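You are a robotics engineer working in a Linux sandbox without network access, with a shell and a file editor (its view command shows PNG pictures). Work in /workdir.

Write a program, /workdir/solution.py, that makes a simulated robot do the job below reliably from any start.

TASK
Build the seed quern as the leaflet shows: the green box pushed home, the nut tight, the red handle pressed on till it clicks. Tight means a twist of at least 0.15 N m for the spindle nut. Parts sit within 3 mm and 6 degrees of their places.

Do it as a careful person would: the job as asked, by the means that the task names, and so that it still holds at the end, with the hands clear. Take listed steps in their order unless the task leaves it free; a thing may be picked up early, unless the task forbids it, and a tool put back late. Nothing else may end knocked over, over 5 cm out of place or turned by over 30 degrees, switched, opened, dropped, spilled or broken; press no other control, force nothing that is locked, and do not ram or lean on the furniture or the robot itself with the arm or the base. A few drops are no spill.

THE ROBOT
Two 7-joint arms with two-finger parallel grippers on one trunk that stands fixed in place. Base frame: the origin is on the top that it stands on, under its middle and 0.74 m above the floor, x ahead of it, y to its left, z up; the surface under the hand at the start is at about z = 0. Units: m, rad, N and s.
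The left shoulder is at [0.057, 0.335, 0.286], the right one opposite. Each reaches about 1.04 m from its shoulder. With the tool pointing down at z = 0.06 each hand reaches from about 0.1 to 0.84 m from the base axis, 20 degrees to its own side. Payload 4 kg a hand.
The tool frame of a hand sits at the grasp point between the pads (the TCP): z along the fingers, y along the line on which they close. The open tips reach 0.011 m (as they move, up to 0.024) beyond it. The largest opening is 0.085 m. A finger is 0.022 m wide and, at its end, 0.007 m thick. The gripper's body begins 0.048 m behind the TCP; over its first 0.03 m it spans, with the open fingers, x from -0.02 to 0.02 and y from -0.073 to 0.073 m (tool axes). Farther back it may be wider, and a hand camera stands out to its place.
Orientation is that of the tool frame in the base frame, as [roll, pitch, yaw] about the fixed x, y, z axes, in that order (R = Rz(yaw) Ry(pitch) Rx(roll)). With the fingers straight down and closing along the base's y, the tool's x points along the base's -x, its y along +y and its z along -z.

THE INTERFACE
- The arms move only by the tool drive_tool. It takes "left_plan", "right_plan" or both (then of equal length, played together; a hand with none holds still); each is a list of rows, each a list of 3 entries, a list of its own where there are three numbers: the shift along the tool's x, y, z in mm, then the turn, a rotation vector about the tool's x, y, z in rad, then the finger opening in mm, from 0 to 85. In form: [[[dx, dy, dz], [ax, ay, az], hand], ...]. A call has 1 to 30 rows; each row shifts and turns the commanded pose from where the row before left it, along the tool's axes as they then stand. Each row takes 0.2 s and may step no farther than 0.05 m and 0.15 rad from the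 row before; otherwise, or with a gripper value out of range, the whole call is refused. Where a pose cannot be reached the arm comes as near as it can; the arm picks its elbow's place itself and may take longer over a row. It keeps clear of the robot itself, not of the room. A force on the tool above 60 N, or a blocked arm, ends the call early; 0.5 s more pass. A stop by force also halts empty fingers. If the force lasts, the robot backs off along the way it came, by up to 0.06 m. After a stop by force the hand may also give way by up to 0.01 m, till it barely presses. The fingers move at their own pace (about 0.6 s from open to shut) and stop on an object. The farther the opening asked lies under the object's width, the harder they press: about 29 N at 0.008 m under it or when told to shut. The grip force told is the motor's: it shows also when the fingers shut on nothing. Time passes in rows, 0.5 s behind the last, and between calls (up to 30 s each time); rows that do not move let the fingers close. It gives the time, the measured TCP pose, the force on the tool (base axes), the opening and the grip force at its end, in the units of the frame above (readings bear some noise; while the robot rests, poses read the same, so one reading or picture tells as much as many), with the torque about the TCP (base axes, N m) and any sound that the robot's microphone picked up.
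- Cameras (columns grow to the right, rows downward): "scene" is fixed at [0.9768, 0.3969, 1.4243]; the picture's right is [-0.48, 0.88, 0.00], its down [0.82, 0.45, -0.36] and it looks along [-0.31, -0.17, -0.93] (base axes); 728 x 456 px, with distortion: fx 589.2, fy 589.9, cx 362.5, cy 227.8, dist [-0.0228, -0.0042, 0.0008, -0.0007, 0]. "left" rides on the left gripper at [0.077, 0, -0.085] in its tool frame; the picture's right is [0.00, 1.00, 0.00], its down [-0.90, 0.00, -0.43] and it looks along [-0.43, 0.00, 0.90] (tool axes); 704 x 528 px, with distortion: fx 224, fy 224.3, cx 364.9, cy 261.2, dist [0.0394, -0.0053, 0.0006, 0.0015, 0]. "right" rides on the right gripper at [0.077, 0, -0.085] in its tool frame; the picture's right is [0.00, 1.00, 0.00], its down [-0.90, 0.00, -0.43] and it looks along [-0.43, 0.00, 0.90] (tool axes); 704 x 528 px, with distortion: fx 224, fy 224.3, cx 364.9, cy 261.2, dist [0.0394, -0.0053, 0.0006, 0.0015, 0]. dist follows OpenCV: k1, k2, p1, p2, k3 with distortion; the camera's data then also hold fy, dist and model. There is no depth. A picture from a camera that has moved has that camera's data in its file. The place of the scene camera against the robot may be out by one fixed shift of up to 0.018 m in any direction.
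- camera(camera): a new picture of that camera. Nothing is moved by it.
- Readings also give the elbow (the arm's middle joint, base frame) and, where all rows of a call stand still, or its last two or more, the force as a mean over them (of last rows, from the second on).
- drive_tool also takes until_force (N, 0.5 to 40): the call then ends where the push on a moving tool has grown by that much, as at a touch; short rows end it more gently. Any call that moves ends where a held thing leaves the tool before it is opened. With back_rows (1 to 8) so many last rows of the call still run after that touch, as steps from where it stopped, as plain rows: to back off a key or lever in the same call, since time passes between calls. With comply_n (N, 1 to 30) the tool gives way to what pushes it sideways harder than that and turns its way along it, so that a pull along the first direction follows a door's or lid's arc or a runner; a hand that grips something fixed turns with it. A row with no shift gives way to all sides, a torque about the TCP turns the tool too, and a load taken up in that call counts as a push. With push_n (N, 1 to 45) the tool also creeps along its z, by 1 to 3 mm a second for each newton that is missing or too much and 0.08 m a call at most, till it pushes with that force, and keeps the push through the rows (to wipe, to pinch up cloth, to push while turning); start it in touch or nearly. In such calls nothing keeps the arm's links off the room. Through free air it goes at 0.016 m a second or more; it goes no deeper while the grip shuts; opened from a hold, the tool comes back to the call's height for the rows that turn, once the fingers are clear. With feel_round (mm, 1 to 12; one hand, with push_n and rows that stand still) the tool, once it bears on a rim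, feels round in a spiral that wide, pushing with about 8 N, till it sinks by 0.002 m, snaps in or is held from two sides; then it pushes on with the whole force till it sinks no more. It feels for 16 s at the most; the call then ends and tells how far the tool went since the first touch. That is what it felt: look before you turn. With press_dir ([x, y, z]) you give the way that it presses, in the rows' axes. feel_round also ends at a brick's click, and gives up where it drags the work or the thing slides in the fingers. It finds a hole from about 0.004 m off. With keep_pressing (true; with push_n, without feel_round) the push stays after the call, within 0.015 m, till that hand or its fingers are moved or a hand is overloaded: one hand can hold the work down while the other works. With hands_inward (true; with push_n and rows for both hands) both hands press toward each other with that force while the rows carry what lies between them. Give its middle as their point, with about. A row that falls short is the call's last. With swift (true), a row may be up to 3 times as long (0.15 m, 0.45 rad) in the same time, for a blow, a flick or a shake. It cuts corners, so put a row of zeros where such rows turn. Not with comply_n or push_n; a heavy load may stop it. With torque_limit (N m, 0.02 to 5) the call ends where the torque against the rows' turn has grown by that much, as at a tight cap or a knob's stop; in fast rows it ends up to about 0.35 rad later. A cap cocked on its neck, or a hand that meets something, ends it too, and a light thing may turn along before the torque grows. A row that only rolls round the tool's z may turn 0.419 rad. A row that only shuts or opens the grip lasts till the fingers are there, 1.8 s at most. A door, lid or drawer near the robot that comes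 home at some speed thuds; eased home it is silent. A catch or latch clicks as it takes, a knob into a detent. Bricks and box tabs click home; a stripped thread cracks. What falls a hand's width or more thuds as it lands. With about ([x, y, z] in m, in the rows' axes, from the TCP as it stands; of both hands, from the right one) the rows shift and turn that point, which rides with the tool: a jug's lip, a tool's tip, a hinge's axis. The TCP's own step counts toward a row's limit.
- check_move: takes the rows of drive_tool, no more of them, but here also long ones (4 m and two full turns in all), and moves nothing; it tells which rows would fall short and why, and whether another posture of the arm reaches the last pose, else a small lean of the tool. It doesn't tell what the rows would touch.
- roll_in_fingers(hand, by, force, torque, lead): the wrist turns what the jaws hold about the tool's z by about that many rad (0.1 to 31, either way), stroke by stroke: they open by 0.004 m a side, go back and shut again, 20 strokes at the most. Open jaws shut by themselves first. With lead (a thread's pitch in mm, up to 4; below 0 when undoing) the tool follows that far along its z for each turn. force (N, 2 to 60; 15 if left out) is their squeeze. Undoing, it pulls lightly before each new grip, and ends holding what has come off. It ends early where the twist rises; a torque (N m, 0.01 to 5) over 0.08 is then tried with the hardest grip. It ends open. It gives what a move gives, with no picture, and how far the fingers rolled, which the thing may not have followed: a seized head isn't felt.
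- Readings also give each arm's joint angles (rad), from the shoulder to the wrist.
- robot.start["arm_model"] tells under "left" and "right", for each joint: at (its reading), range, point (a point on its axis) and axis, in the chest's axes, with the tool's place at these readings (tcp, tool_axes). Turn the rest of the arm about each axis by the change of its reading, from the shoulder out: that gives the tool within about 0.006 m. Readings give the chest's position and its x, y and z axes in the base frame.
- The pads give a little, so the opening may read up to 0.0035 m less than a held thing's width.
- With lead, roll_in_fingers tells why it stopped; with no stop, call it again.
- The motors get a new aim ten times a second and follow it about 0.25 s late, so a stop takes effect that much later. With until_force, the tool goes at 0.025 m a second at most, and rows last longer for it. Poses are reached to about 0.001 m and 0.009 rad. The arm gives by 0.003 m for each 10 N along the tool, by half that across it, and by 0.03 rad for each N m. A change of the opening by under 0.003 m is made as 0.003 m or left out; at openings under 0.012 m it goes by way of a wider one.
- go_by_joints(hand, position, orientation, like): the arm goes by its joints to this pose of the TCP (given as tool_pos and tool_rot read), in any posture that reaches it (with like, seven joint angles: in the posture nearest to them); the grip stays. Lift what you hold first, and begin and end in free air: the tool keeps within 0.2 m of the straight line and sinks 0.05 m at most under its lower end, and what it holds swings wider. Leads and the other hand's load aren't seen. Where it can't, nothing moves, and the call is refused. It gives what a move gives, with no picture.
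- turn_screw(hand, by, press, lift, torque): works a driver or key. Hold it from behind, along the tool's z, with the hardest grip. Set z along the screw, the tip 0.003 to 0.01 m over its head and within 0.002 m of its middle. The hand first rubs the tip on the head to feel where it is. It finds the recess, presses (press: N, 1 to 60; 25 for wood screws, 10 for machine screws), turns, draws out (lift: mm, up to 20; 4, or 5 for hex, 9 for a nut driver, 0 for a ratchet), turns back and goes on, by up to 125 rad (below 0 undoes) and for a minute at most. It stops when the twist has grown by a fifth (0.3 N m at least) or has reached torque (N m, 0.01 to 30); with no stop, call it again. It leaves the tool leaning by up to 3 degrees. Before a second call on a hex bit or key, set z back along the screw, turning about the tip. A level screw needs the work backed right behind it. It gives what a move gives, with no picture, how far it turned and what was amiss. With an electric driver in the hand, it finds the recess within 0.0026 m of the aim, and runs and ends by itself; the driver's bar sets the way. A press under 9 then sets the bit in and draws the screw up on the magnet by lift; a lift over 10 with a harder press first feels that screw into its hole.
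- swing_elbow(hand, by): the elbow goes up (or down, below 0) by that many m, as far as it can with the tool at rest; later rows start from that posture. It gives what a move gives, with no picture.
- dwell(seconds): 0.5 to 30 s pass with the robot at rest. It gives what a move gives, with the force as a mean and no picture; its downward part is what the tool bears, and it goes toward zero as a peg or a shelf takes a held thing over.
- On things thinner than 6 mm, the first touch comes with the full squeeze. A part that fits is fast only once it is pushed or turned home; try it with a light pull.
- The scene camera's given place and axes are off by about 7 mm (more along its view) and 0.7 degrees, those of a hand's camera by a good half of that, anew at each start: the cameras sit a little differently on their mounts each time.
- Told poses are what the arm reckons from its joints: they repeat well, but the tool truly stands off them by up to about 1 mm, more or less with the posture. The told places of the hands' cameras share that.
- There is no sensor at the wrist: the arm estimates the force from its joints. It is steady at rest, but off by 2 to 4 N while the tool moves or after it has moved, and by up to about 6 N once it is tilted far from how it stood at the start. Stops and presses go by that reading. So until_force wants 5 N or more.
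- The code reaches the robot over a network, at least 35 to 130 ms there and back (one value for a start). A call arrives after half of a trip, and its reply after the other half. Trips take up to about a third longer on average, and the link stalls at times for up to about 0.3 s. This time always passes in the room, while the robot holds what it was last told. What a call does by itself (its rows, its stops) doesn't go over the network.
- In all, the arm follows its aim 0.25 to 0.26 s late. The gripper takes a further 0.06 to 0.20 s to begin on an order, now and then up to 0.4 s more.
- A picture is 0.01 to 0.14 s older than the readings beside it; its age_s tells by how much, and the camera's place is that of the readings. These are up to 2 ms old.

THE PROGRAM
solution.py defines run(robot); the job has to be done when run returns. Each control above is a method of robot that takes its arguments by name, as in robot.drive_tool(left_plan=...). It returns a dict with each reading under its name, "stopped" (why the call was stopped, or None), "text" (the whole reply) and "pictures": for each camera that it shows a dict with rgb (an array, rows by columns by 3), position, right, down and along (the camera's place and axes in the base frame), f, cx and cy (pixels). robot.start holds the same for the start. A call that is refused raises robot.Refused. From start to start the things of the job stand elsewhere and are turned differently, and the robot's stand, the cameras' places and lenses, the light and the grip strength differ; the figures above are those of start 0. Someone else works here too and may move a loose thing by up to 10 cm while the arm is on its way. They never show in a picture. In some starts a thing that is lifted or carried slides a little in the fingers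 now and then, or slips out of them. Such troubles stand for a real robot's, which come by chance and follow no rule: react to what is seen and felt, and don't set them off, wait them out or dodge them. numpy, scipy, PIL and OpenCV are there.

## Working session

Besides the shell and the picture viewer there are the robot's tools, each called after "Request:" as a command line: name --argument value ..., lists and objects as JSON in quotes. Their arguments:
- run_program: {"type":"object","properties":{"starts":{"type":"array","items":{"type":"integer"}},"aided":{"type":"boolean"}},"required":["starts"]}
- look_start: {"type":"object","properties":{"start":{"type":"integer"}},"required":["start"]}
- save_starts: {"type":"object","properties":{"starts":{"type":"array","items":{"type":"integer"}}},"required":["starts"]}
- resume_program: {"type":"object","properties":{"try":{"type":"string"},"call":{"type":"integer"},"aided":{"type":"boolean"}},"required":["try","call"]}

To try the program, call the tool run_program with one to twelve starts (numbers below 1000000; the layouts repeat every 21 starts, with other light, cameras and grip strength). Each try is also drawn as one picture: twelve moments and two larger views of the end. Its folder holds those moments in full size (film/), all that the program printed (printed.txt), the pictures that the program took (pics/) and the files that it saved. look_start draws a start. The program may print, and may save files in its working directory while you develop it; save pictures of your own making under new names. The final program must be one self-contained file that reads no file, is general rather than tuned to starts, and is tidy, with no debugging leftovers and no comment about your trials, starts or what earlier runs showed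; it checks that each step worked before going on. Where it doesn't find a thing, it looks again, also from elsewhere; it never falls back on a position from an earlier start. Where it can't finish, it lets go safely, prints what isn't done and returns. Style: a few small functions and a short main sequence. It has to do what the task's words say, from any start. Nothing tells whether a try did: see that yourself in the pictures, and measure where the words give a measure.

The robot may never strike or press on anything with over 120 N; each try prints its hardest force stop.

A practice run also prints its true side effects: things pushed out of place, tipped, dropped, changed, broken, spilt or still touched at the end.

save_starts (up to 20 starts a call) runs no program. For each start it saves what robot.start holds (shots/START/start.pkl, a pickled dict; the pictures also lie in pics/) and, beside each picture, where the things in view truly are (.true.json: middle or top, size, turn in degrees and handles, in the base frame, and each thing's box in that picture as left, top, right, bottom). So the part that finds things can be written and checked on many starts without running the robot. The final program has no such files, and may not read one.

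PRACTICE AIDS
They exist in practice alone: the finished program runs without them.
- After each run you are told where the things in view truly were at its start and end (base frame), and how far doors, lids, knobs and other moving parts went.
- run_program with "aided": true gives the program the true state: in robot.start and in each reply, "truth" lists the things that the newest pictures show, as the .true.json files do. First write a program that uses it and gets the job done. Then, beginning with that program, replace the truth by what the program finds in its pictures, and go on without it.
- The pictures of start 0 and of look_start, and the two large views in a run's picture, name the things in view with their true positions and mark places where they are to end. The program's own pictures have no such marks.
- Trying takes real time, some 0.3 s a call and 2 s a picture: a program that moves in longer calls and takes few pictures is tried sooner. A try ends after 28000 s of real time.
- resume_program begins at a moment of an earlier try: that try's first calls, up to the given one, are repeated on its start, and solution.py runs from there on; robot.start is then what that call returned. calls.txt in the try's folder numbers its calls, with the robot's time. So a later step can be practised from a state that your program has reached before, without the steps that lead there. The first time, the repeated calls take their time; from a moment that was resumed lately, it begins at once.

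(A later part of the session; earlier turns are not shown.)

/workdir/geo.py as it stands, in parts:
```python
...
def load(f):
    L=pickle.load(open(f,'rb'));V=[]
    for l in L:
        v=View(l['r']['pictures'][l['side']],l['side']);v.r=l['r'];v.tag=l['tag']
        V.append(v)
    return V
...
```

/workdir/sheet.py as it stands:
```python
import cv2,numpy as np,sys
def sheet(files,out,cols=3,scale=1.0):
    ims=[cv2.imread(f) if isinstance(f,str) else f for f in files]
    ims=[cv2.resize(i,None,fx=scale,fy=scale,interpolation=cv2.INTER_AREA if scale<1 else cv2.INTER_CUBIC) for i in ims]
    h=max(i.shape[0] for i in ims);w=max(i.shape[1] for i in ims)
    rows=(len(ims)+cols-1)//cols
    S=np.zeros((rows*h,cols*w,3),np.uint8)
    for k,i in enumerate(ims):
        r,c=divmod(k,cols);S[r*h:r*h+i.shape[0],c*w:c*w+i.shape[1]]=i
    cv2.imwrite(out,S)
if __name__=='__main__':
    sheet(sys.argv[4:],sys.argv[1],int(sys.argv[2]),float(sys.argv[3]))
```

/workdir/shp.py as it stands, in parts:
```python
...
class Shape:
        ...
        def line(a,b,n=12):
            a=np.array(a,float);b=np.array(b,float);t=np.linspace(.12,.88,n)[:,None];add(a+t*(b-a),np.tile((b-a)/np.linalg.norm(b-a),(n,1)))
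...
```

```bash
cd /workdir && ls -la && cat src/00_head.py src/50_arm.py
```

```text
total 104
drwxr-xr-x  8 agent agent 4096 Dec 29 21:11 .
drwxr-xr-x 22 root  root  4096 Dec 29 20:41 ..
-rw-r--r--  1 agent agent 1579 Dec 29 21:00 ba.py
-rw-r--r--  1 agent agent 1059 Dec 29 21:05 collect.py
-rw-r--r--  1 agent agent 2289 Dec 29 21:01 geo.py
-rw-r--r--  1 agent agent  293 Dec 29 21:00 he0.pkl
-rw-r--r--  1 agent agent  457 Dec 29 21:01 he1.pkl
-rw-r--r--  1 agent agent  457 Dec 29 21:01 he2.pkl
-rw-r--r--  1 agent agent 2066 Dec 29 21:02 main.py
drwxr-xr-x  2 agent agent 4096 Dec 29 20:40 pics
drwxr-xr-x 27 agent agent 4096 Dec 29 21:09 runs
-rw-r--r--  1 agent agent  617 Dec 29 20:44 sheet.py
drwxr-xr-x 42 agent agent 4096 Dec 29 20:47 shots
-rw-r--r--  1 agent agent 5935 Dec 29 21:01 shp.py
-rw-r--r--  1 agent agent 5666 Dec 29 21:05 solution.py
drwxr-xr-x  2 agent agent 4096 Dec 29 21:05 src
drwxr-xr-x  3 agent agent 4096 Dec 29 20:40 start0
-rw-r--r--  1 agent agent  745 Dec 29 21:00 t1.py
-rw-r--r--  1 agent agent 1031 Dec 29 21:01 t2.py
-rw-r--r--  1 agent agent 2905 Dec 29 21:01 t3.py
-rw-r--r--  1 agent agent 1381 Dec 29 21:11 t4.py
drwxr-xr-x  2 agent agent 4096 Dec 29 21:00 v
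-rw-r--r--  1 agent agent 1611 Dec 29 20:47 xlib.py
"""Builds the seed quern. Lengths are in mm, poses are 4x4 matrices, angles are in degrees."""
import itertools

import cv2
import numpy as np
from scipy.ndimage import distance_transform_edt, map_coordinates
from scipy.spatial.transform import Rotation

inv = np.linalg.inv
norm = np.linalg.norm
UP = np.array([0.0, 0.0, 1.0])


class Trouble(Exception):
    """A step did not work out."""


# ---------------------------------------------------------------- poses

def pose(p=(0, 0, 0), turn=(0, 0, 0)):
    """Pose from a place and a rotation vector."""
    T = np.eye(4)
    T[:3, :3] = Rotation.from_rotvec(np.array(turn, float), degrees=True).as_matrix()
    T[:3, 3] = p
    return T


def shift(x=0, y=0, z=0):
    return pose((x, y, z))


def spin(angle):
    return pose(turn=(0, 0, angle))


def carry(T, points):
    return np.asarray(points, float) @ T[:3, :3].T + T[:3, 3]


def turn_of(T):
    return Rotation.from_matrix(T[:3, :3]).as_rotvec(degrees=True)


def wrap(angle):
    return (angle + 180) % 360 - 180


def bearing(v):
    return np.degrees(np.arctan2(v[1], v[0]))


def angle_between(a, b):
    return np.degrees(np.arctan2(norm(np.cross(a, b)), np.dot(a, b)))


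def swing(a, b):
    """The shortest rotation vector that takes direction a to direction b."""
    axis = np.cross(a, b)
    return axis / max(norm(axis), 1e-9) * angle_between(a, b)


FINGERS_DOWN = pose(turn=(0, 180, 0))


def tool_at(p, yaw, lean=(0, 0, 0)):
    """Tool pose with the fingers down; at yaw 0 the camera looks ahead."""
    return pose(p, lean) @ spin(yaw) @ FINGERS_DOWN


def split_tool(T):
    """The place, yaw and lean that tool_at makes T from."""
    lean = swing(-UP, T[:3, 2])
    return T[:3, 3].copy(), bearing((pose(turn=-lean) @ T @ FINGERS_DOWN)[:3, 0]), lean


# ---------------------------------------------------------------- arms

class Arm:
    def __init__(self, robot, side):
        self.robot, self.side = robot, side
        self.sign = 1 if side == "left" else -1
        self.shoulder = np.array([58.0, 335 * self.sign, 286])
        self.mount = CAMERA_MOUNT.copy()
        self.opening = 85.0
        self.yaw = 0.0
        self.read(robot.start)
        self.aim = self.tool.copy()

    def read(self, reply):
        self.tool = pose(np.array(reply[self.side + "_tool_pos"]) * 1000)
        self.tool[:3, :3] = Rotation.from_euler("xyz", reply[self.side + "_tool_rot"]).as_matrix()
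        self.yaw += wrap(split_tool(self.tool)[1] - self.yaw)
        self.gap = reply[self.side + "_finger_gap"] * 1000
        self.force = np.array(reply[self.side + "_ft_force"])
        self.stopped, self.text = reply["stopped"], reply["text"]

    def easy_yaw(self, p):
        """The yaw at which the wrist is in the middle of its range."""
        return 180 * self.sign + 1.1 * bearing(p - self.shoulder)

    def stretch(self, T):
        return norm(carry(T, (0, 0, -310)) - self.shoulder)

    def path(self, goal, step):
        """Evenly spaced poses from the aim to the goal, turning the way the wrist can."""
        p0, yaw0, lean0 = split_tool(self.aim)
        p1, yaw1, lean1 = split_tool(goal)
        yaw0 = self.yaw + wrap(yaw0 - self.yaw)
        easy = self.easy_yaw(p1)
        yaw1 = yaw0 + wrap(yaw1 - yaw0)
        if abs(yaw1 - easy) > 185:
            yaw1 = easy + wrap(yaw1 - easy)
        n = int(max(norm(p1 - p0) / step, (abs(yaw1 - yaw0) + norm(lean1 - lean0)) / 8)) + 1
        return [tool_at(p0 + t * (p1 - p0), yaw0 + t * (yaw1 - yaw0), lean0 + t * (lean1 - lean0))
                for t in np.arange(1, n + 1) / n]

    def follow(self, poses, **options):
        """Drives through the poses; tells whether the arm got to the last one."""
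        for first in range(0, len(poses), 20):
            rows = []
            for T in poses[first:first + 20]:
                step = inv(self.aim) @ T
                rows.append([step[:3, 3].tolist(), np.radians(turn_of(step)).tolist(), float(self.opening)])
                self.aim = T
            self.read(self.robot.drive_tool(**{self.side + "_plan": rows}, **options))
            miss = inv(self.aim) @ self.tool
            if self.stopped or norm(miss[:3, 3]) > 4 or norm(turn_of(miss)) > 2:
                self.aim = self.tool.copy()
                return False
            self.aim = self.aim @ pose(0.4 * miss[:3, 3], 0.4 * turn_of(miss))
        return True

    def move(self, goal, step=40, **options):
        return self.follow(self.path(goal, step) + [goal], **options)

    def look(self):
        return View(self.robot.camera(camera=self.side)["pictures"][self.side], self)
```

```bash
cd /workdir && cat geo.py shp.py && cat collect.py
```

```text
# offline measuring tools
import numpy as np, cv2, pickle
from scipy.spatial.transform import Rotation as Rot
from scipy.ndimage import map_coordinates
from scipy.optimize import least_squares
def pose(p=(0,0,0),R=np.eye(3)):
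    T=np.eye(4);T[:3,:3]=R;T[:3,3]=p;return T
def twist(v): return pose(v[:3],Rot.from_rotvec(np.array(v[3:])/100).as_matrix())
def Rz(a): return Rot.from_euler('z',a,degrees=True).as_matrix()
def carry(T,P): return P@T[:3,:3].T+T[:3,3]
inv=np.linalg.inv
class View:
    def __init__(s,pic,side=None):
        s.rgb=pic['rgb'];s.side=side
        u,_,vt=np.linalg.svd(np.array([pic['right'],pic['down'],pic['along']]).T)
        s.told=pose(np.array(pic['position'])*1000,u@vt);s.T=s.told
        s.f=np.array([pic['f'],pic['fy']]);s.c=np.array([pic['cx'],pic['cy']]);s.d=pic['dist']
        s.img=cv2.GaussianBlur(s.rgb.astype(np.float32),(0,0),0.6)
    def project(s,P,T=None):
        T=s.T if T is None else T
        Q=(P-T[:3,3])@T[:3,:3];z=np.maximum(Q[...,2],1);x=Q[...,0]/z;y=Q[...,1]/z
        k1,k2,p1,p2,_=s.d;r2=np.minimum(x*x+y*y,6);g=1+k1*r2+k2*r2*r2
        return np.stack([x*g+2*p1*x*y+p2*(r2+2*x*x),y*g+p1*(r2+2*y*y)+2*p2*x*y],-1)*s.f+s.c
    def ray(s,uv):
        K=np.array([[s.f[0],0,s.c[0]],[0,s.f[1],s.c[1]],[0,0,1]])
        n=cv2.undistortPoints(np.array(uv,float).reshape(-1,1,2),K,np.array(s.d,float)).reshape(-1,2)
        return np.c_[n,np.ones(len(n))]@s.T[:3,:3].T
    def onplane(s,uv,z):
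        d=s.ray(uv);return s.T[:3,3]+d*((z-s.T[2,3])/d[:,2:])
def load(f):
    L=pickle.load(open(f,'rb'));V=[]
    for l in L:
        v=View(l['r']['pictures'][l['side']],l['side']);v.r=l['r'];v.tag=l['tag']
        V.append(v)
    return V
def ortho(v,T,w,h,s=4):
    x,y=np.meshgrid(np.arange(-w*s,w*s)/s,-np.arange(-h*s,h*s)/s)
    uv=v.project(carry(T,np.stack([x,y,0*x],-1))).astype(np.float32)
    im=cv2.remap(v.rgb,uv[...,0],uv[...,1],cv2.INTER_CUBIC)[...,::-1].copy()
    for k in range(-(w//10)*10,w+1,10):
        cv2.line(im,((k+w)*s,0),((k+w)*s,8),(0,255,255));
        if k%20==0: cv2.putText(im,str(k),((k+w)*s-8,20),0,.35,(0,255,255))
    for k in range(-(h//10)*10,h+1,10):
        cv2.line(im,(0,(h-k)*s),(8,(h-k)*s),(0,255,255))
        if k%20==0: cv2.putText(im,str(k),(10,(h-k)*s+4),0,.35,(0,255,255))
    return im
from geo import *
import itertools
class Shape:
    """lathes: (T, profile, edge indices or None); blocks: (lo, hi); rings: (x,y,z,r); lines: (a,b)"""
    def __init__(s,lathes=(),blocks=(),rings=(),lines=()):
        s.lathes=[(T,np.array(p,float),e) for T,p,e in lathes];s.blocks=[np.array(b,float) for b in blocks];s.rings=rings;s.lines=list(lines)
    def inside(s,P,m=0.25):
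        o=np.zeros(P.shape[:-1],bool)
        for lo,hi in s.blocks: o|=((P>lo+m)&(P<hi-m)).all(-1)
        for T,p,_ in s.lathes:
            Q=carry(inv(T),P);g=np.zeros((1200,1000),np.uint8)
            cv2.fillPoly(g,[np.int32(np.c_[p[:,0]*10,(p[:,1]+10)*10].round())],1)
            g=cv2.erode(g,np.ones((7,7)),borderType=cv2.BORDER_REPLICATE)
            r=np.clip(np.hypot(Q[...,0],Q[...,1])*10,0,999).astype(int);z=np.clip((Q[...,2]+10)*10,0,1199).astype(int)
            o|=g[z,r]>0
        return o
    def edges(s,eye):
        P=[];D=[];I=[]
        def add(p,d): P.append(p);D.append(d);I.append(np.full(len(p),len(I)))
        def ring(T,r,z,n=60):
            a=np.arange(n)*2*np.pi/n;add(carry(T,np.c_[r*np.cos(a),r*np.sin(a),z+0*a]),np.c_[-np.sin(a),np.cos(a),0*a]@T[:3,:3].T)
        def line(a,b,n=12):
            a=np.array(a,float);b=np.array(b,float);t=np.linspace(.12,.88,n)[:,None];add(a+t*(b-a),np.tile((b-a)/np.linalg.norm(b-a),(n,1)))
        for x,y,z,r in s.rings: ring(pose((x,y,0)),r,z,30)
        for a,b in s.lines: line(a,b,20)
        for lo,hi in s.blocks:
            for k in range(3):
                for c in itertools.product((0,1),repeat=2):
                    a=lo.copy();o=[i for i in range(3) if i!=k]
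                    for i,ci in zip(o,c): a[i]=(lo,hi)[ci][i]
                    b=a.copy();b[k]=hi[k];line(a,b,16)
        for T,p,e in s.lathes:
            E=carry(inv(T),eye);Dd=np.hypot(*E[:2]);az=np.arctan2(E[1],E[0])
            for i in e[0]: ring(T,*p[i])
            for i in e[1]:
                (r0,z0),(r1,z1)=p[i],p[i+1];nr,nz=z1-z0,r0-r1
                c=(nr*r0-nz*(E[2]-z0))/(nr*Dd);w=np.arccos(np.clip(c,-1,1))
                for a in (az+w,az-w):
                    line(*carry(T,np.array([[r*np.cos(a),r*np.sin(a),z] for r,z in (p[i],p[i+1])])),10)
        return np.concatenate(P),np.concatenate(D),np.concatenate(I)
    def visible(s,P,eye):
        d=eye-P;d/=np.linalg.norm(d,axis=1)[:,None]
        return ~s.inside(P[:,None]+d[:,None]*np.r_[0,np.geomspace(.6,150,50)][:,None]).any(1)
MASK={s:cv2.imread(f'v/mask_{s}.png',0)>0 for s in('left','right')}
def match(v,T,P,D,reach):
    uv=v.project(carry(T,P));t=v.project(carry(T,P+.3*D))-uv;n=np.c_[-t[:,1],t[:,0]]/np.linalg.norm(t,axis=1)[:,None]
    o=np.arange(-reach-1.,reach+1.01,.25);g=(uv[:,None]+n[:,None]*o[:,None]).astype(np.float32)
    S=sum(cv2.remap(v.img,g[...,0]+k*n[:,1:].astype(np.float32),g[...,1]-k*n[:,:1].astype(np.float32),cv2.INTER_CUBIC) for k in(-1,0,1))/3
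    G=np.linalg.norm(S[:,4:]-S[:,:-4],axis=2);o=o[2:-2]
    pk=(G[:,1:-1]>=G[:,:-2])&(G[:,1:-1]>G[:,2:]);sc=pk*np.minimum(G[:,1:-1],25)*np.exp(-.5*(o[1:-1]/(.6*reach))**2);j=sc.argmax(1)+1;i=np.arange(len(P))
    a,b,c=G[i,j-1],G[i,j],G[i,j+1];off=o[j]+.125*(a-c)/np.minimum(a-2*b+c,-1e-6)
    ij=uv.round().astype(int);ok=(ij>5).all(1)&(ij<[698,522]).all(1)&(sc.max(1)>0)&(b>4)
    ok&=~MASK[v.side][np.clip(ij[:,1],0,527),np.clip(ij[:,0],0,703)]
    return uv+n*off[:,None],n,ok,b
def fitshape(make,par,free,views,T0,dof,mounts=None,freemount=False,reaches=(4,3,2,1.5,1.5),perview=0.):
    par=dict(par);T0=T0.copy();sides=sorted({v.side for v in views})
    for v in views: v.extra=np.eye(4)
    for reach in reaches:
        sh=make(**par);M=[]
        for v in views:
            v.T=v.told@mounts[v.side];Tv=v.extra@T0;eye=carry(inv(Tv),v.T[:3,3]);P,D,I=sh.edges(eye);tg,n,ok,b=match(v,Tv,P,D,reach);ok&=sh.visible(P,eye);M.append((tg,n,ok,np.sqrt(np.minimum(b,20)/20),eye,I))
        def un(x):
            p=dict(par);
            for k,d in zip(free,x): p[k]+=d
            x=x[len(free):];t=np.zeros(6);t[dof]=x[:len(dof)];x=x[len(dof):];m=dict(mounts)
            if freemount:
                for sd in sides: m[sd]=mounts[sd]@twist(x[:6]);x=x[6:]
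            ex=[pose(x[3*i:3*i+3])@v.extra if perview else v.extra for i,v in enumerate(views)]
            return p,T0@twist(t),m,ex
        def f(x):
            p,T,m,ex=un(x);sh=make(**p);o=[]
            for v,e,(tg,n,ok,w,eye,I) in zip(views,ex,M):
                P=sh.edges(eye)[0][ok];o.append(((v.project(carry(e@T,P),v.told@m[v.side])-tg[ok])*n[ok]).sum(1)*w[ok])
            return np.concatenate(o)
        x=np.zeros(len(free)+len(dof)+6*len(sides)*freemount+3*len(views)*(perview>0));r=f(x)
        J=np.array([(f(np.eye(len(x))[i]*.01)-r)/.01 for i in range(len(x))]).T
        lam=np.full(len(x),.3);x0=0*x
        if perview: lam[-3*len(views):]=perview;x0[-3*len(views):]=-np.concatenate([v.extra[:3,3] for v in views])
        for _ in range(8):
            e=r+J@x;w=1/(1+(e/(.25*reach))**2);x=np.linalg.solve(J.T@(J*w[:,None])+np.diag(lam),-J.T@(w*r)+lam*x0)
        par,T0,mounts,ex=un(x)
        for v,e_ in zip(views,ex): v.extra=e_
    for v in views: v.T=v.told@mounts[v.side]
    print('med',np.median(abs(e)).round(3),'n',len(e),'pos',T0[:3,3].round(2),Rot.from_matrix(T0[:3,:3]).as_euler('xyz',True).round(2),{k:round(float(x),2) for k,x in par.items()})
    if perview: print(np.array([v.extra[:3,3] for v in views]).round(2).T)
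    return par,T0,mounts
def draw(v,sh,T,s=3,pad=12):
    T=getattr(v,'extra',np.eye(4))@T
    eye=carry(inv(T),v.T[:3,3]);P,D,I=sh.edges(eye);uv=v.project(carry(T,P[sh.visible(P,eye)]))
    lo=np.maximum(uv.min(0)-pad,0).astype(int);hi=np.minimum(uv.max(0)+pad,[703,527]).astype(int)
    if s>20: s=s/max(hi-lo)
    im=cv2.resize(v.rgb[lo[1]:hi[1],lo[0]:hi[0],::-1],None,fx=s,fy=s,interpolation=cv2.INTER_CUBIC)
    for u in (uv-lo+.5)*s-.5: cv2.circle(im,tuple(np.int32(u*16)),14,(0,255,0),-1,cv2.LINE_AA,4)
    return im
import pickle
CAMERA_MOUNT=np.eye(4)
def run(robot):
    L,R=Arm(robot,'left'),Arm(robot,'right');LOG=[]
    def shot(A,T,tag):
        ok=A.move(T)
        r=robot.camera(camera=A.side);LOG.append(dict(side=A.side,tag=tag,pic=r['pictures'][A.side],tool=A.tool.copy(),goal=T))
        if not ok: print(tag,A.side,'FAIL',A.text)
    b=[t for t in robot.start['truth'] if t['name']=='quern base'][0];c=np.array(b['centre'])*1000
    L.move(tool_at((450,330,290),0));R.move(tool_at((450,-330,290),0))
    for A in (L,R):
        s=A.sign
        for x,y,yaw in ((450,330,0),(520,300,90),(560,200,180),(470,100,270)):
            shot(A,tool_at((x,y*s,290),yaw*s),'survey')
        e=A.easy_yaw(c)
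        for d,z in ((90,150),(0,115),(-90,115)):
            yaw=e+s*d;shot(A,tool_at(carry(pose((c[0],c[1],z),(0,0,yaw)),(35,0,0)),yaw),'calib')
        A.move(tool_at((c[0],c[1],200),A.yaw));A.move(tool_at((450,400*s,300),A.yaw))
    truth=robot.start['truth']
    pickle.dump(dict(log=LOG,truth=truth,scene=robot.camera(camera='scene')),open('survey.pkl','wb'))
```

```bash
cd /workdir && cat t3.py t4.py && cat start0/pics/000_scene.json | head -c 1500; ls start0/pics shots/0 shots/0/pics; cat shots/0/pics/*scene.true.json | python3 -c "
import json,sys
d=json.load(sys.stdin)
for t in (d if isinstance(d,list) else d['things']): print(t)"
```

```text
from shp import *
from sheet import sheet
V=load('runs/005_start0/scan.pkl');mounts=pickle.load(open('he1.pkl','rb'))
I4=np.eye(4);ims=[]
def base(W,L,H,hx,hy,hr,ri,ro,rh,rf,sy,sw,sh,sb):
    return Shape(blocks=[((-W,-L,0),(W,L,H)),((ri,rf,H),(ro,sy,rh)),((-ro,rf,H),(-ri,sy,rh)),((-sw,sy,H),(sw,sb,sh))],rings=[(a*hx,b*hy,H,hr) for a in(-1,1) for b in(-1,1)])
par=dict(W=95,L=85,H=22,hx=75,hy=60,hr=6.5,ri=30,ro=37,rh=28,rf=-75,sy=76,sw=37,sh=34,sb=82)
for idx in ((0,1,2,3,4,5,6,7),(43,44,45,46,47,48)):
  p,T,mounts=fitshape(base,par,[k for k in par if k not in('hx','hy')],[V[i] for i in idx],pose((483,116.5,9),Rz(89)),[0,1,2,5],mounts,True,(3,2,1.5,1.5),perview=20)
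pickle.dump(mounts,open('he2.pkl','wb'))
def run(name,make,par,fix,idx,T,dof,show):
    print(name);vs=[V[i] for i in idx]
    p,T,_=fitshape(make,par,[],vs,T,dof,mounts,False,(6,4))
    p,T,_=fitshape(make,par,[k for k in par if k not in fix],vs,T,dof,mounts,False,(4,3,2,2,1.5,1.5),perview=30)
    ims.extend(draw(V[i],make(**p),T,480) for i in show)
def bed(R,H,r,h,c,b): return Shape([(I4,[(b,0),(R,0),(R,H),(r,H),(r,h-c),(r-c,h),(b,h)],([1,2,3,4,5,6],[1,3]))])
run('bed',bed,dict(R=55,H=18,r=13,h=53,c=2,b=7.5),['h'],(13,14,15,16),pose((375,471,9)),[0,1,2],(14,16))
def runner(R,H,e,r,h,c,b,px,pr,ph): return Shape([(I4,[(b,0),(R,0),(R,H-e),(R-e,H),(r,H),(r,h-c),(r-c,h),(b,h)],([1,2,3,4,5,6,7],[1,4])),(pose((px,0,0)),[(0,H),(pr,H),(pr,ph),(0,ph)],([1,2],[1]))])
run('runner',runner,dict(R=55,H=20,e=1.5,r=24,h=33,c=1.5,b=13.5,px=46,pr=2.5,ph=36),[],(17,18,19,20,21),pose((561,446,9),Rz(105)),[0,1,5],(18,21))
def hopper(r0,r1,ri0,ri1,h,zk): return Shape([(I4,[(ri0,0),(r0,0),(r0,zk),(r1,h),(ri1,h),(ri0,zk)],([0,1,2,3,4,5],[1,2]))])
run('hopper',hopper,dict(r0=29,r1=34,ri0=25,ri1=31,h=44,zk=22),[],(22,23,24,25),pose((633,274,9)),[0,1],(22,25))
def deck(W,L,H,hx,hy,hr,ri,ro,rh,sr,sh,tr,th,qy,qr): return Shape([(I4,[(ri,H),(ro,H),(ro,rh),(ri,rh)],([0,1,2,3],[])),(I4,[(0,H),(sr,H),(sr,sh),(tr,sh+1),(tr,th),(0,th)],([1,2,4],[1,3]))],[((-W,-L,0),(W,L,H))],[(a*hx,b*hy,H,hr) for a in(-1,1) for b in(-1,1)]+[(0,qy,H,qr),(0,-qy,H,qr)])
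run('deck',deck,dict(W=95,L=80,H=12,hx=75,hy=60,hr=6.7,ri=69,ro=73,rh=20,sr=7,sh=60,tr=4,th=76,qy=62,qr=4.5),[],(26,27,28,29,30,31),pose((482.5,-124.5,9),Rz(156)),[0,1,5],(28,30))
def nut(R,h,b,c): return Shape([(I4,[(b,0),(R,0),(R,h-c),(R-c,h),(b,h)],([1,2,3,4],[1]))])
run('nut',nut,dict(R=15,h=13,b=4,c=1),[],(32,33,34),pose((649.5,16.5,9)),[0,1],(32,33))
def box(W,L,H,t,f,kz,kr,k0,k1): return Shape([(pose((0,-L,kz),Rot.from_euler('x',90,degrees=True).as_matrix()),[(0,0),(3,0),(3,k0),(kr,k0),(kr,k1),(0,k1)],([3,4],[3]))],
   [((-W,-L,0),(W,L,f)),((-W,-L,0),(-W+t,L,H)),((W-t,-L,0),(W,L,H)),((-W,-L,0),(W,-L+t,H)),((-W,L-t,0),(W,L,H))])
run('box',box,dict(W=29,L=75,H=34,t=3,f=3,kz=18,kr=8,k0=10,k1=16),[],(8,9,10,11,12),pose((462,265,9),Rz(89)),[0,1,5],(9,11))
sheet(ims,'v/a.png',4)
from shp import *
import glob,io,contextlib
def base(W=94.85,L=84.85,H=22,hx=75,hy=60,hr=6.45,ri=29.8,ro=36.9,rh=28,rf=-75,sy=76,sw=36.9,sh=32,sb=83.1):
    return Shape(blocks=[((-W,-L,0),(W,L,H)),((ri,rf,H),(ro,sy,rh)),((-ro,rf,H),(-ri,sy,rh)),((-sw,sy,H),(sw,sb,sh))],rings=[(a*hx,b*hy,H,hr) for a in(-1,1) for b in(-1,1)])
for n in (21,22,23,24,25,26):
  D=pickle.load(open(glob.glob(f'runs/*start{n}/survey.pkl')[0],'rb'));b=D['truth'][0]
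  for side in('left','right'):
    for mode in('cam','tool'):
      vs=[]
      for l in D['log']:
        if l['side']!=side or (l['tag']!='calib' and l is not [k for k in D['log'] if k['side']==side][3]): continue
        v=View(l['pic'],side);X=inv(l['tool'])@v.told
        if mode=='tool': v.told[:3,3]=carry(l['tool'],np.array([77,0,-85.]))
        v.X=X;vs.append(v)
      T=pose((b['centre'][0]*1000,b['centre'][1]*1000,9),Rz(b['yaw']))
      with contextlib.redirect_stdout(io.StringIO()):
        p,T,m=fitshape(base,{},[],vs,T,[0,1,2,5],{side:np.eye(4)},True,(8,5,3,2,1.5))
        p,T,m=fitshape(base,{},[],vs,T,[0,1,2,5],m,True,(1.5,1.5),perview=5)
      print(n,side[0],mode,'err',(T[:3,3]-[b['centre'][0]*1000,b['centre'][1]*1000,9]).round(1),'rms',np.array([v.extra[:3,3] for v in vs]).std(0).round(2),'mount',m[side][:3,3].round(1), ' '.join(str((v.X[:3,3]-[77,0,-85]).round(1)) for v in vs[1:]) if mode=='cam' else '')
{"position": [0.9768, 0.3969, 1.4243], "right": [-0.4821, 0.8761, 0.0], "down": [0.8185, 0.4504, -0.3566], "along": [-0.3124, -0.1719, -0.9343], "f": 589.2, "cx": 362.5, "cy": 227.8, "fy": 589.9, "dist": [-0.0228, -0.0042, 0.0008, -0.0007, 0], "model": "radial", "age_s": 0.086}shots/0:
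pics
start.pkl

shots/0/pics:
000_left.json
000_left.png
000_left.true.json
000_right.json
000_right.png
000_right.true.json
000_scene.json
000_scene.png
000_scene.true.json

start0/pics:
000_left.json
000_left.png
000_right.json
000_right.png
000_scene.json
000_scene.png
{'name': 'quern base', 'centre': [0.483, 0.117, 0.026], 'size': [0.19, 0.17, 0.034], 'yaw': 89.0, 'tilt': 0, 'foot_top_z': [0.009, 0.043], 'box': [314, 178, 411, 268]}
{'name': 'pillar', 'centre': [0.579, -0.281, 0.045], 'size': [0.022, 0.022, 0.072], 'yaw': -55.0, 'tilt': 0, 'foot_top_z': [0.009, 0.081], 'box': [205, 170, 218, 186]}
{'name': 'pillar', 'centre': [0.495, -0.262, 0.045], 'size': [0.022, 0.022, 0.072], 'yaw': 1.0, 'tilt': 0, 'foot_top_z': [0.009, 0.081], 'box': [230, 149, 242, 165]}
{'name': 'pillar', 'centre': [0.679, -0.066, 0.045], 'size': [0.022, 0.022, 0.072], 'yaw': -71.0, 'tilt': 0, 'foot_top_z': [0.009, 0.081], 'box': [254, 241, 266, 256]}
{'name': 'pillar', 'centre': [0.644, -0.28, 0.045], 'size': [0.022, 0.022, 0.072], 'yaw': 98.0, 'tilt': 0, 'foot_top_z': [0.009, 0.081], 'box': [191, 190, 204, 206]}
{'name': 'meal scoop box', 'centre': [0.47, 0.266, 0.026], 'size': [0.058, 0.166, 0.034], 'yaw': 89.0, 'tilt': 0, 'foot_top_z': [0.009, 0.043], 'box': [393, 211, 442, 273]}
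{'name': 'quern deck', 'centre': [0.482, -0.125, 0.047], 'size': [0.19, 0.16, 0.076], 'yaw': 156.0, 'tilt': 0, 'foot_top_z': [0.009, 0.085], 'box': [237, 141, 330, 224]}
{'name': 'bed stone', 'centre': [0.376, 0.472, 0.036], 'size': [0.11, 0.11, 0.053], 'yaw': -136.0, 'tilt': 0, 'foot_top_z': [0.009, 0.062], 'box': [482, 231, 527, 274]}
{'name': 'runner stone', 'centre': [0.562, 0.447, 0.027], 'size': [0.11, 0.11, 0.036], 'yaw': 105.0, 'tilt': 0, 'foot_top_z': [0.009, 0.045], 'box': [441, 287, 487, 333]}
{'name': 'hopper', 'centre': [0.634, 0.275, 0.031], 'size': [0.068, 0.068, 0.044], 'yaw': -32.0, 'tilt': 0, 'foot_top_z': [0.009, 0.053], 'box': [375, 284, 403, 314]}
{'name': 'spindle nut', 'centre': [0.649, 0.016, 0.016], 'size': [0.03, 0.03, 0.013], 'yaw': 32.0, 'tilt': 0, 'foot_top_z': [0.009, 0.022], 'box': [289, 251, 301, 264]}
{'name': 'turning handle', 'centre': [0.37, 0.143, 0.018], 'size': [0.018, 0.018, 0.068], 'yaw': 63.0, 'tilt': 90, 'foot_top_z': [0.009, 0.027], 'box': [383, 180, 401, 203]}
{'name': 'seed quern parts board', 'centre': [0.517, 0.114, 0.011], 'size': [0.84, 0.34, 0.022], 'yaw': 89.0, 'tilt': 0, 'foot_top_z': [0.0, 0.022], 'box': [185, 115, 530, 375]}
{'name': 'seed quern leaflet', 'centre': [0.188, 0.022, 0.133], 'size': [0.42, 0.193, 0.265], 'yaw': 93.0, 'tilt': 0, 'foot_top_z': [0.0, 0.265], 'box': [302, 19, 479, 181]}
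```

View /workdir/start0/pics/000_scene.png

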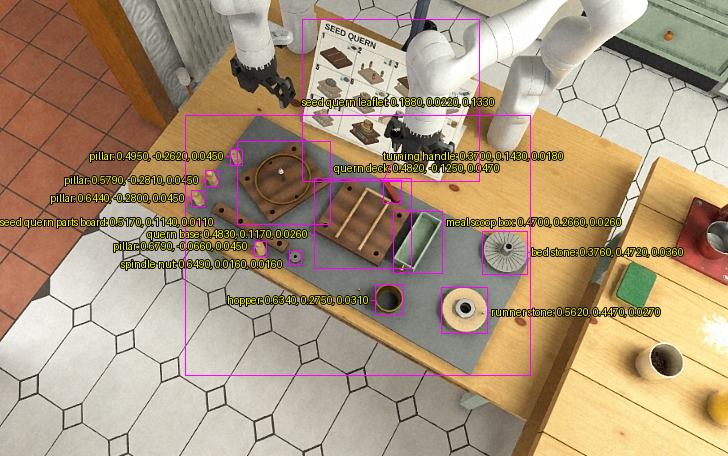

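```bash
cd /workdir && ls v runs && cat > lay.py <<'E'
import pickle,glob,numpy as np,cv2
from sheet import sheet
ims=[]
for n in range(21,42):
    D=pickle.load(open(glob.glob(f'runs/*start{n}/survey.pkl')[0],'rb'))
    tr=D['truth']
    im=np.full((400,640,3),255,np.uint8)
    def px(x,y): return (int(320-y*500+50),int(400-x*420*1.19+60))
    for t in tr:
        c=t['centre'];s=t['size'];a=np.radians(t['yaw']);R=np.array([[np.cos(a),-np.sin(a)],[np.sin(a),np.cos(a)]])
        col=(0,0,0)
        if t['name'] in('pillar','turning handle'):
            col=(0,0,255) if 'handle' in t['name'] else (0,140,200)
            if t['tilt']>45: s=[s[0],s[2]]
        if t['name'] in('bed stone','runner stone','hopper','spindle nut') or (t['name']=='pillar' and t['tilt']<45):
            cv2.circle(im,px(c[0],c[1]),int(s[0]*250),col,1)
        else:
            P=np.array([[i*s[0]/2,j*s[1]/2] for i,j in((1,1),(1,-1),(-1,-1),(-1,1))])@R.T+c[:2]
            cv2.polylines(im,[np.int32([px(*p) for p in P])],True,col,1)
        if t['name'] in ('quern base','meal scoop box'):
            cv2.line(im,px(*c[:2]),px(*(np.array(c[:2])+R@[0,-.1])),(0,160,0),1)
        cv2.putText(im,t['name'].split()[-1 if 'quern' in t['name'] else 0][:3]+(str(t['tilt']) if t['tilt'] else ''),px(*c[:2]),0,.4,(255,0,0))
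    cv2.putText(im,f'{n%21} n={len(tr)}',(5,20),0,.7,(0,0,0))
    ims.append(im)
sheet(ims[:12],'v/lay1.png',3);sheet(ims[12:],'v/lay2.png',3)
E
python3 lay.py
```

```text
runs:
003_start0
004_start20
005_start0
006_start1
007_start21
007_start22
007_start23
008_start24
008_start25
008_start26
008_start27
008_start28
008_start29
008_start30
008_start31
008_start32
009_start33
009_start34
009_start35
009_start36
009_start37
009_start38
009_start39
009_start40
009_start41

v:
a.png
b.png
mask_left.png
mask_right.png
s1.png
s2.png
```

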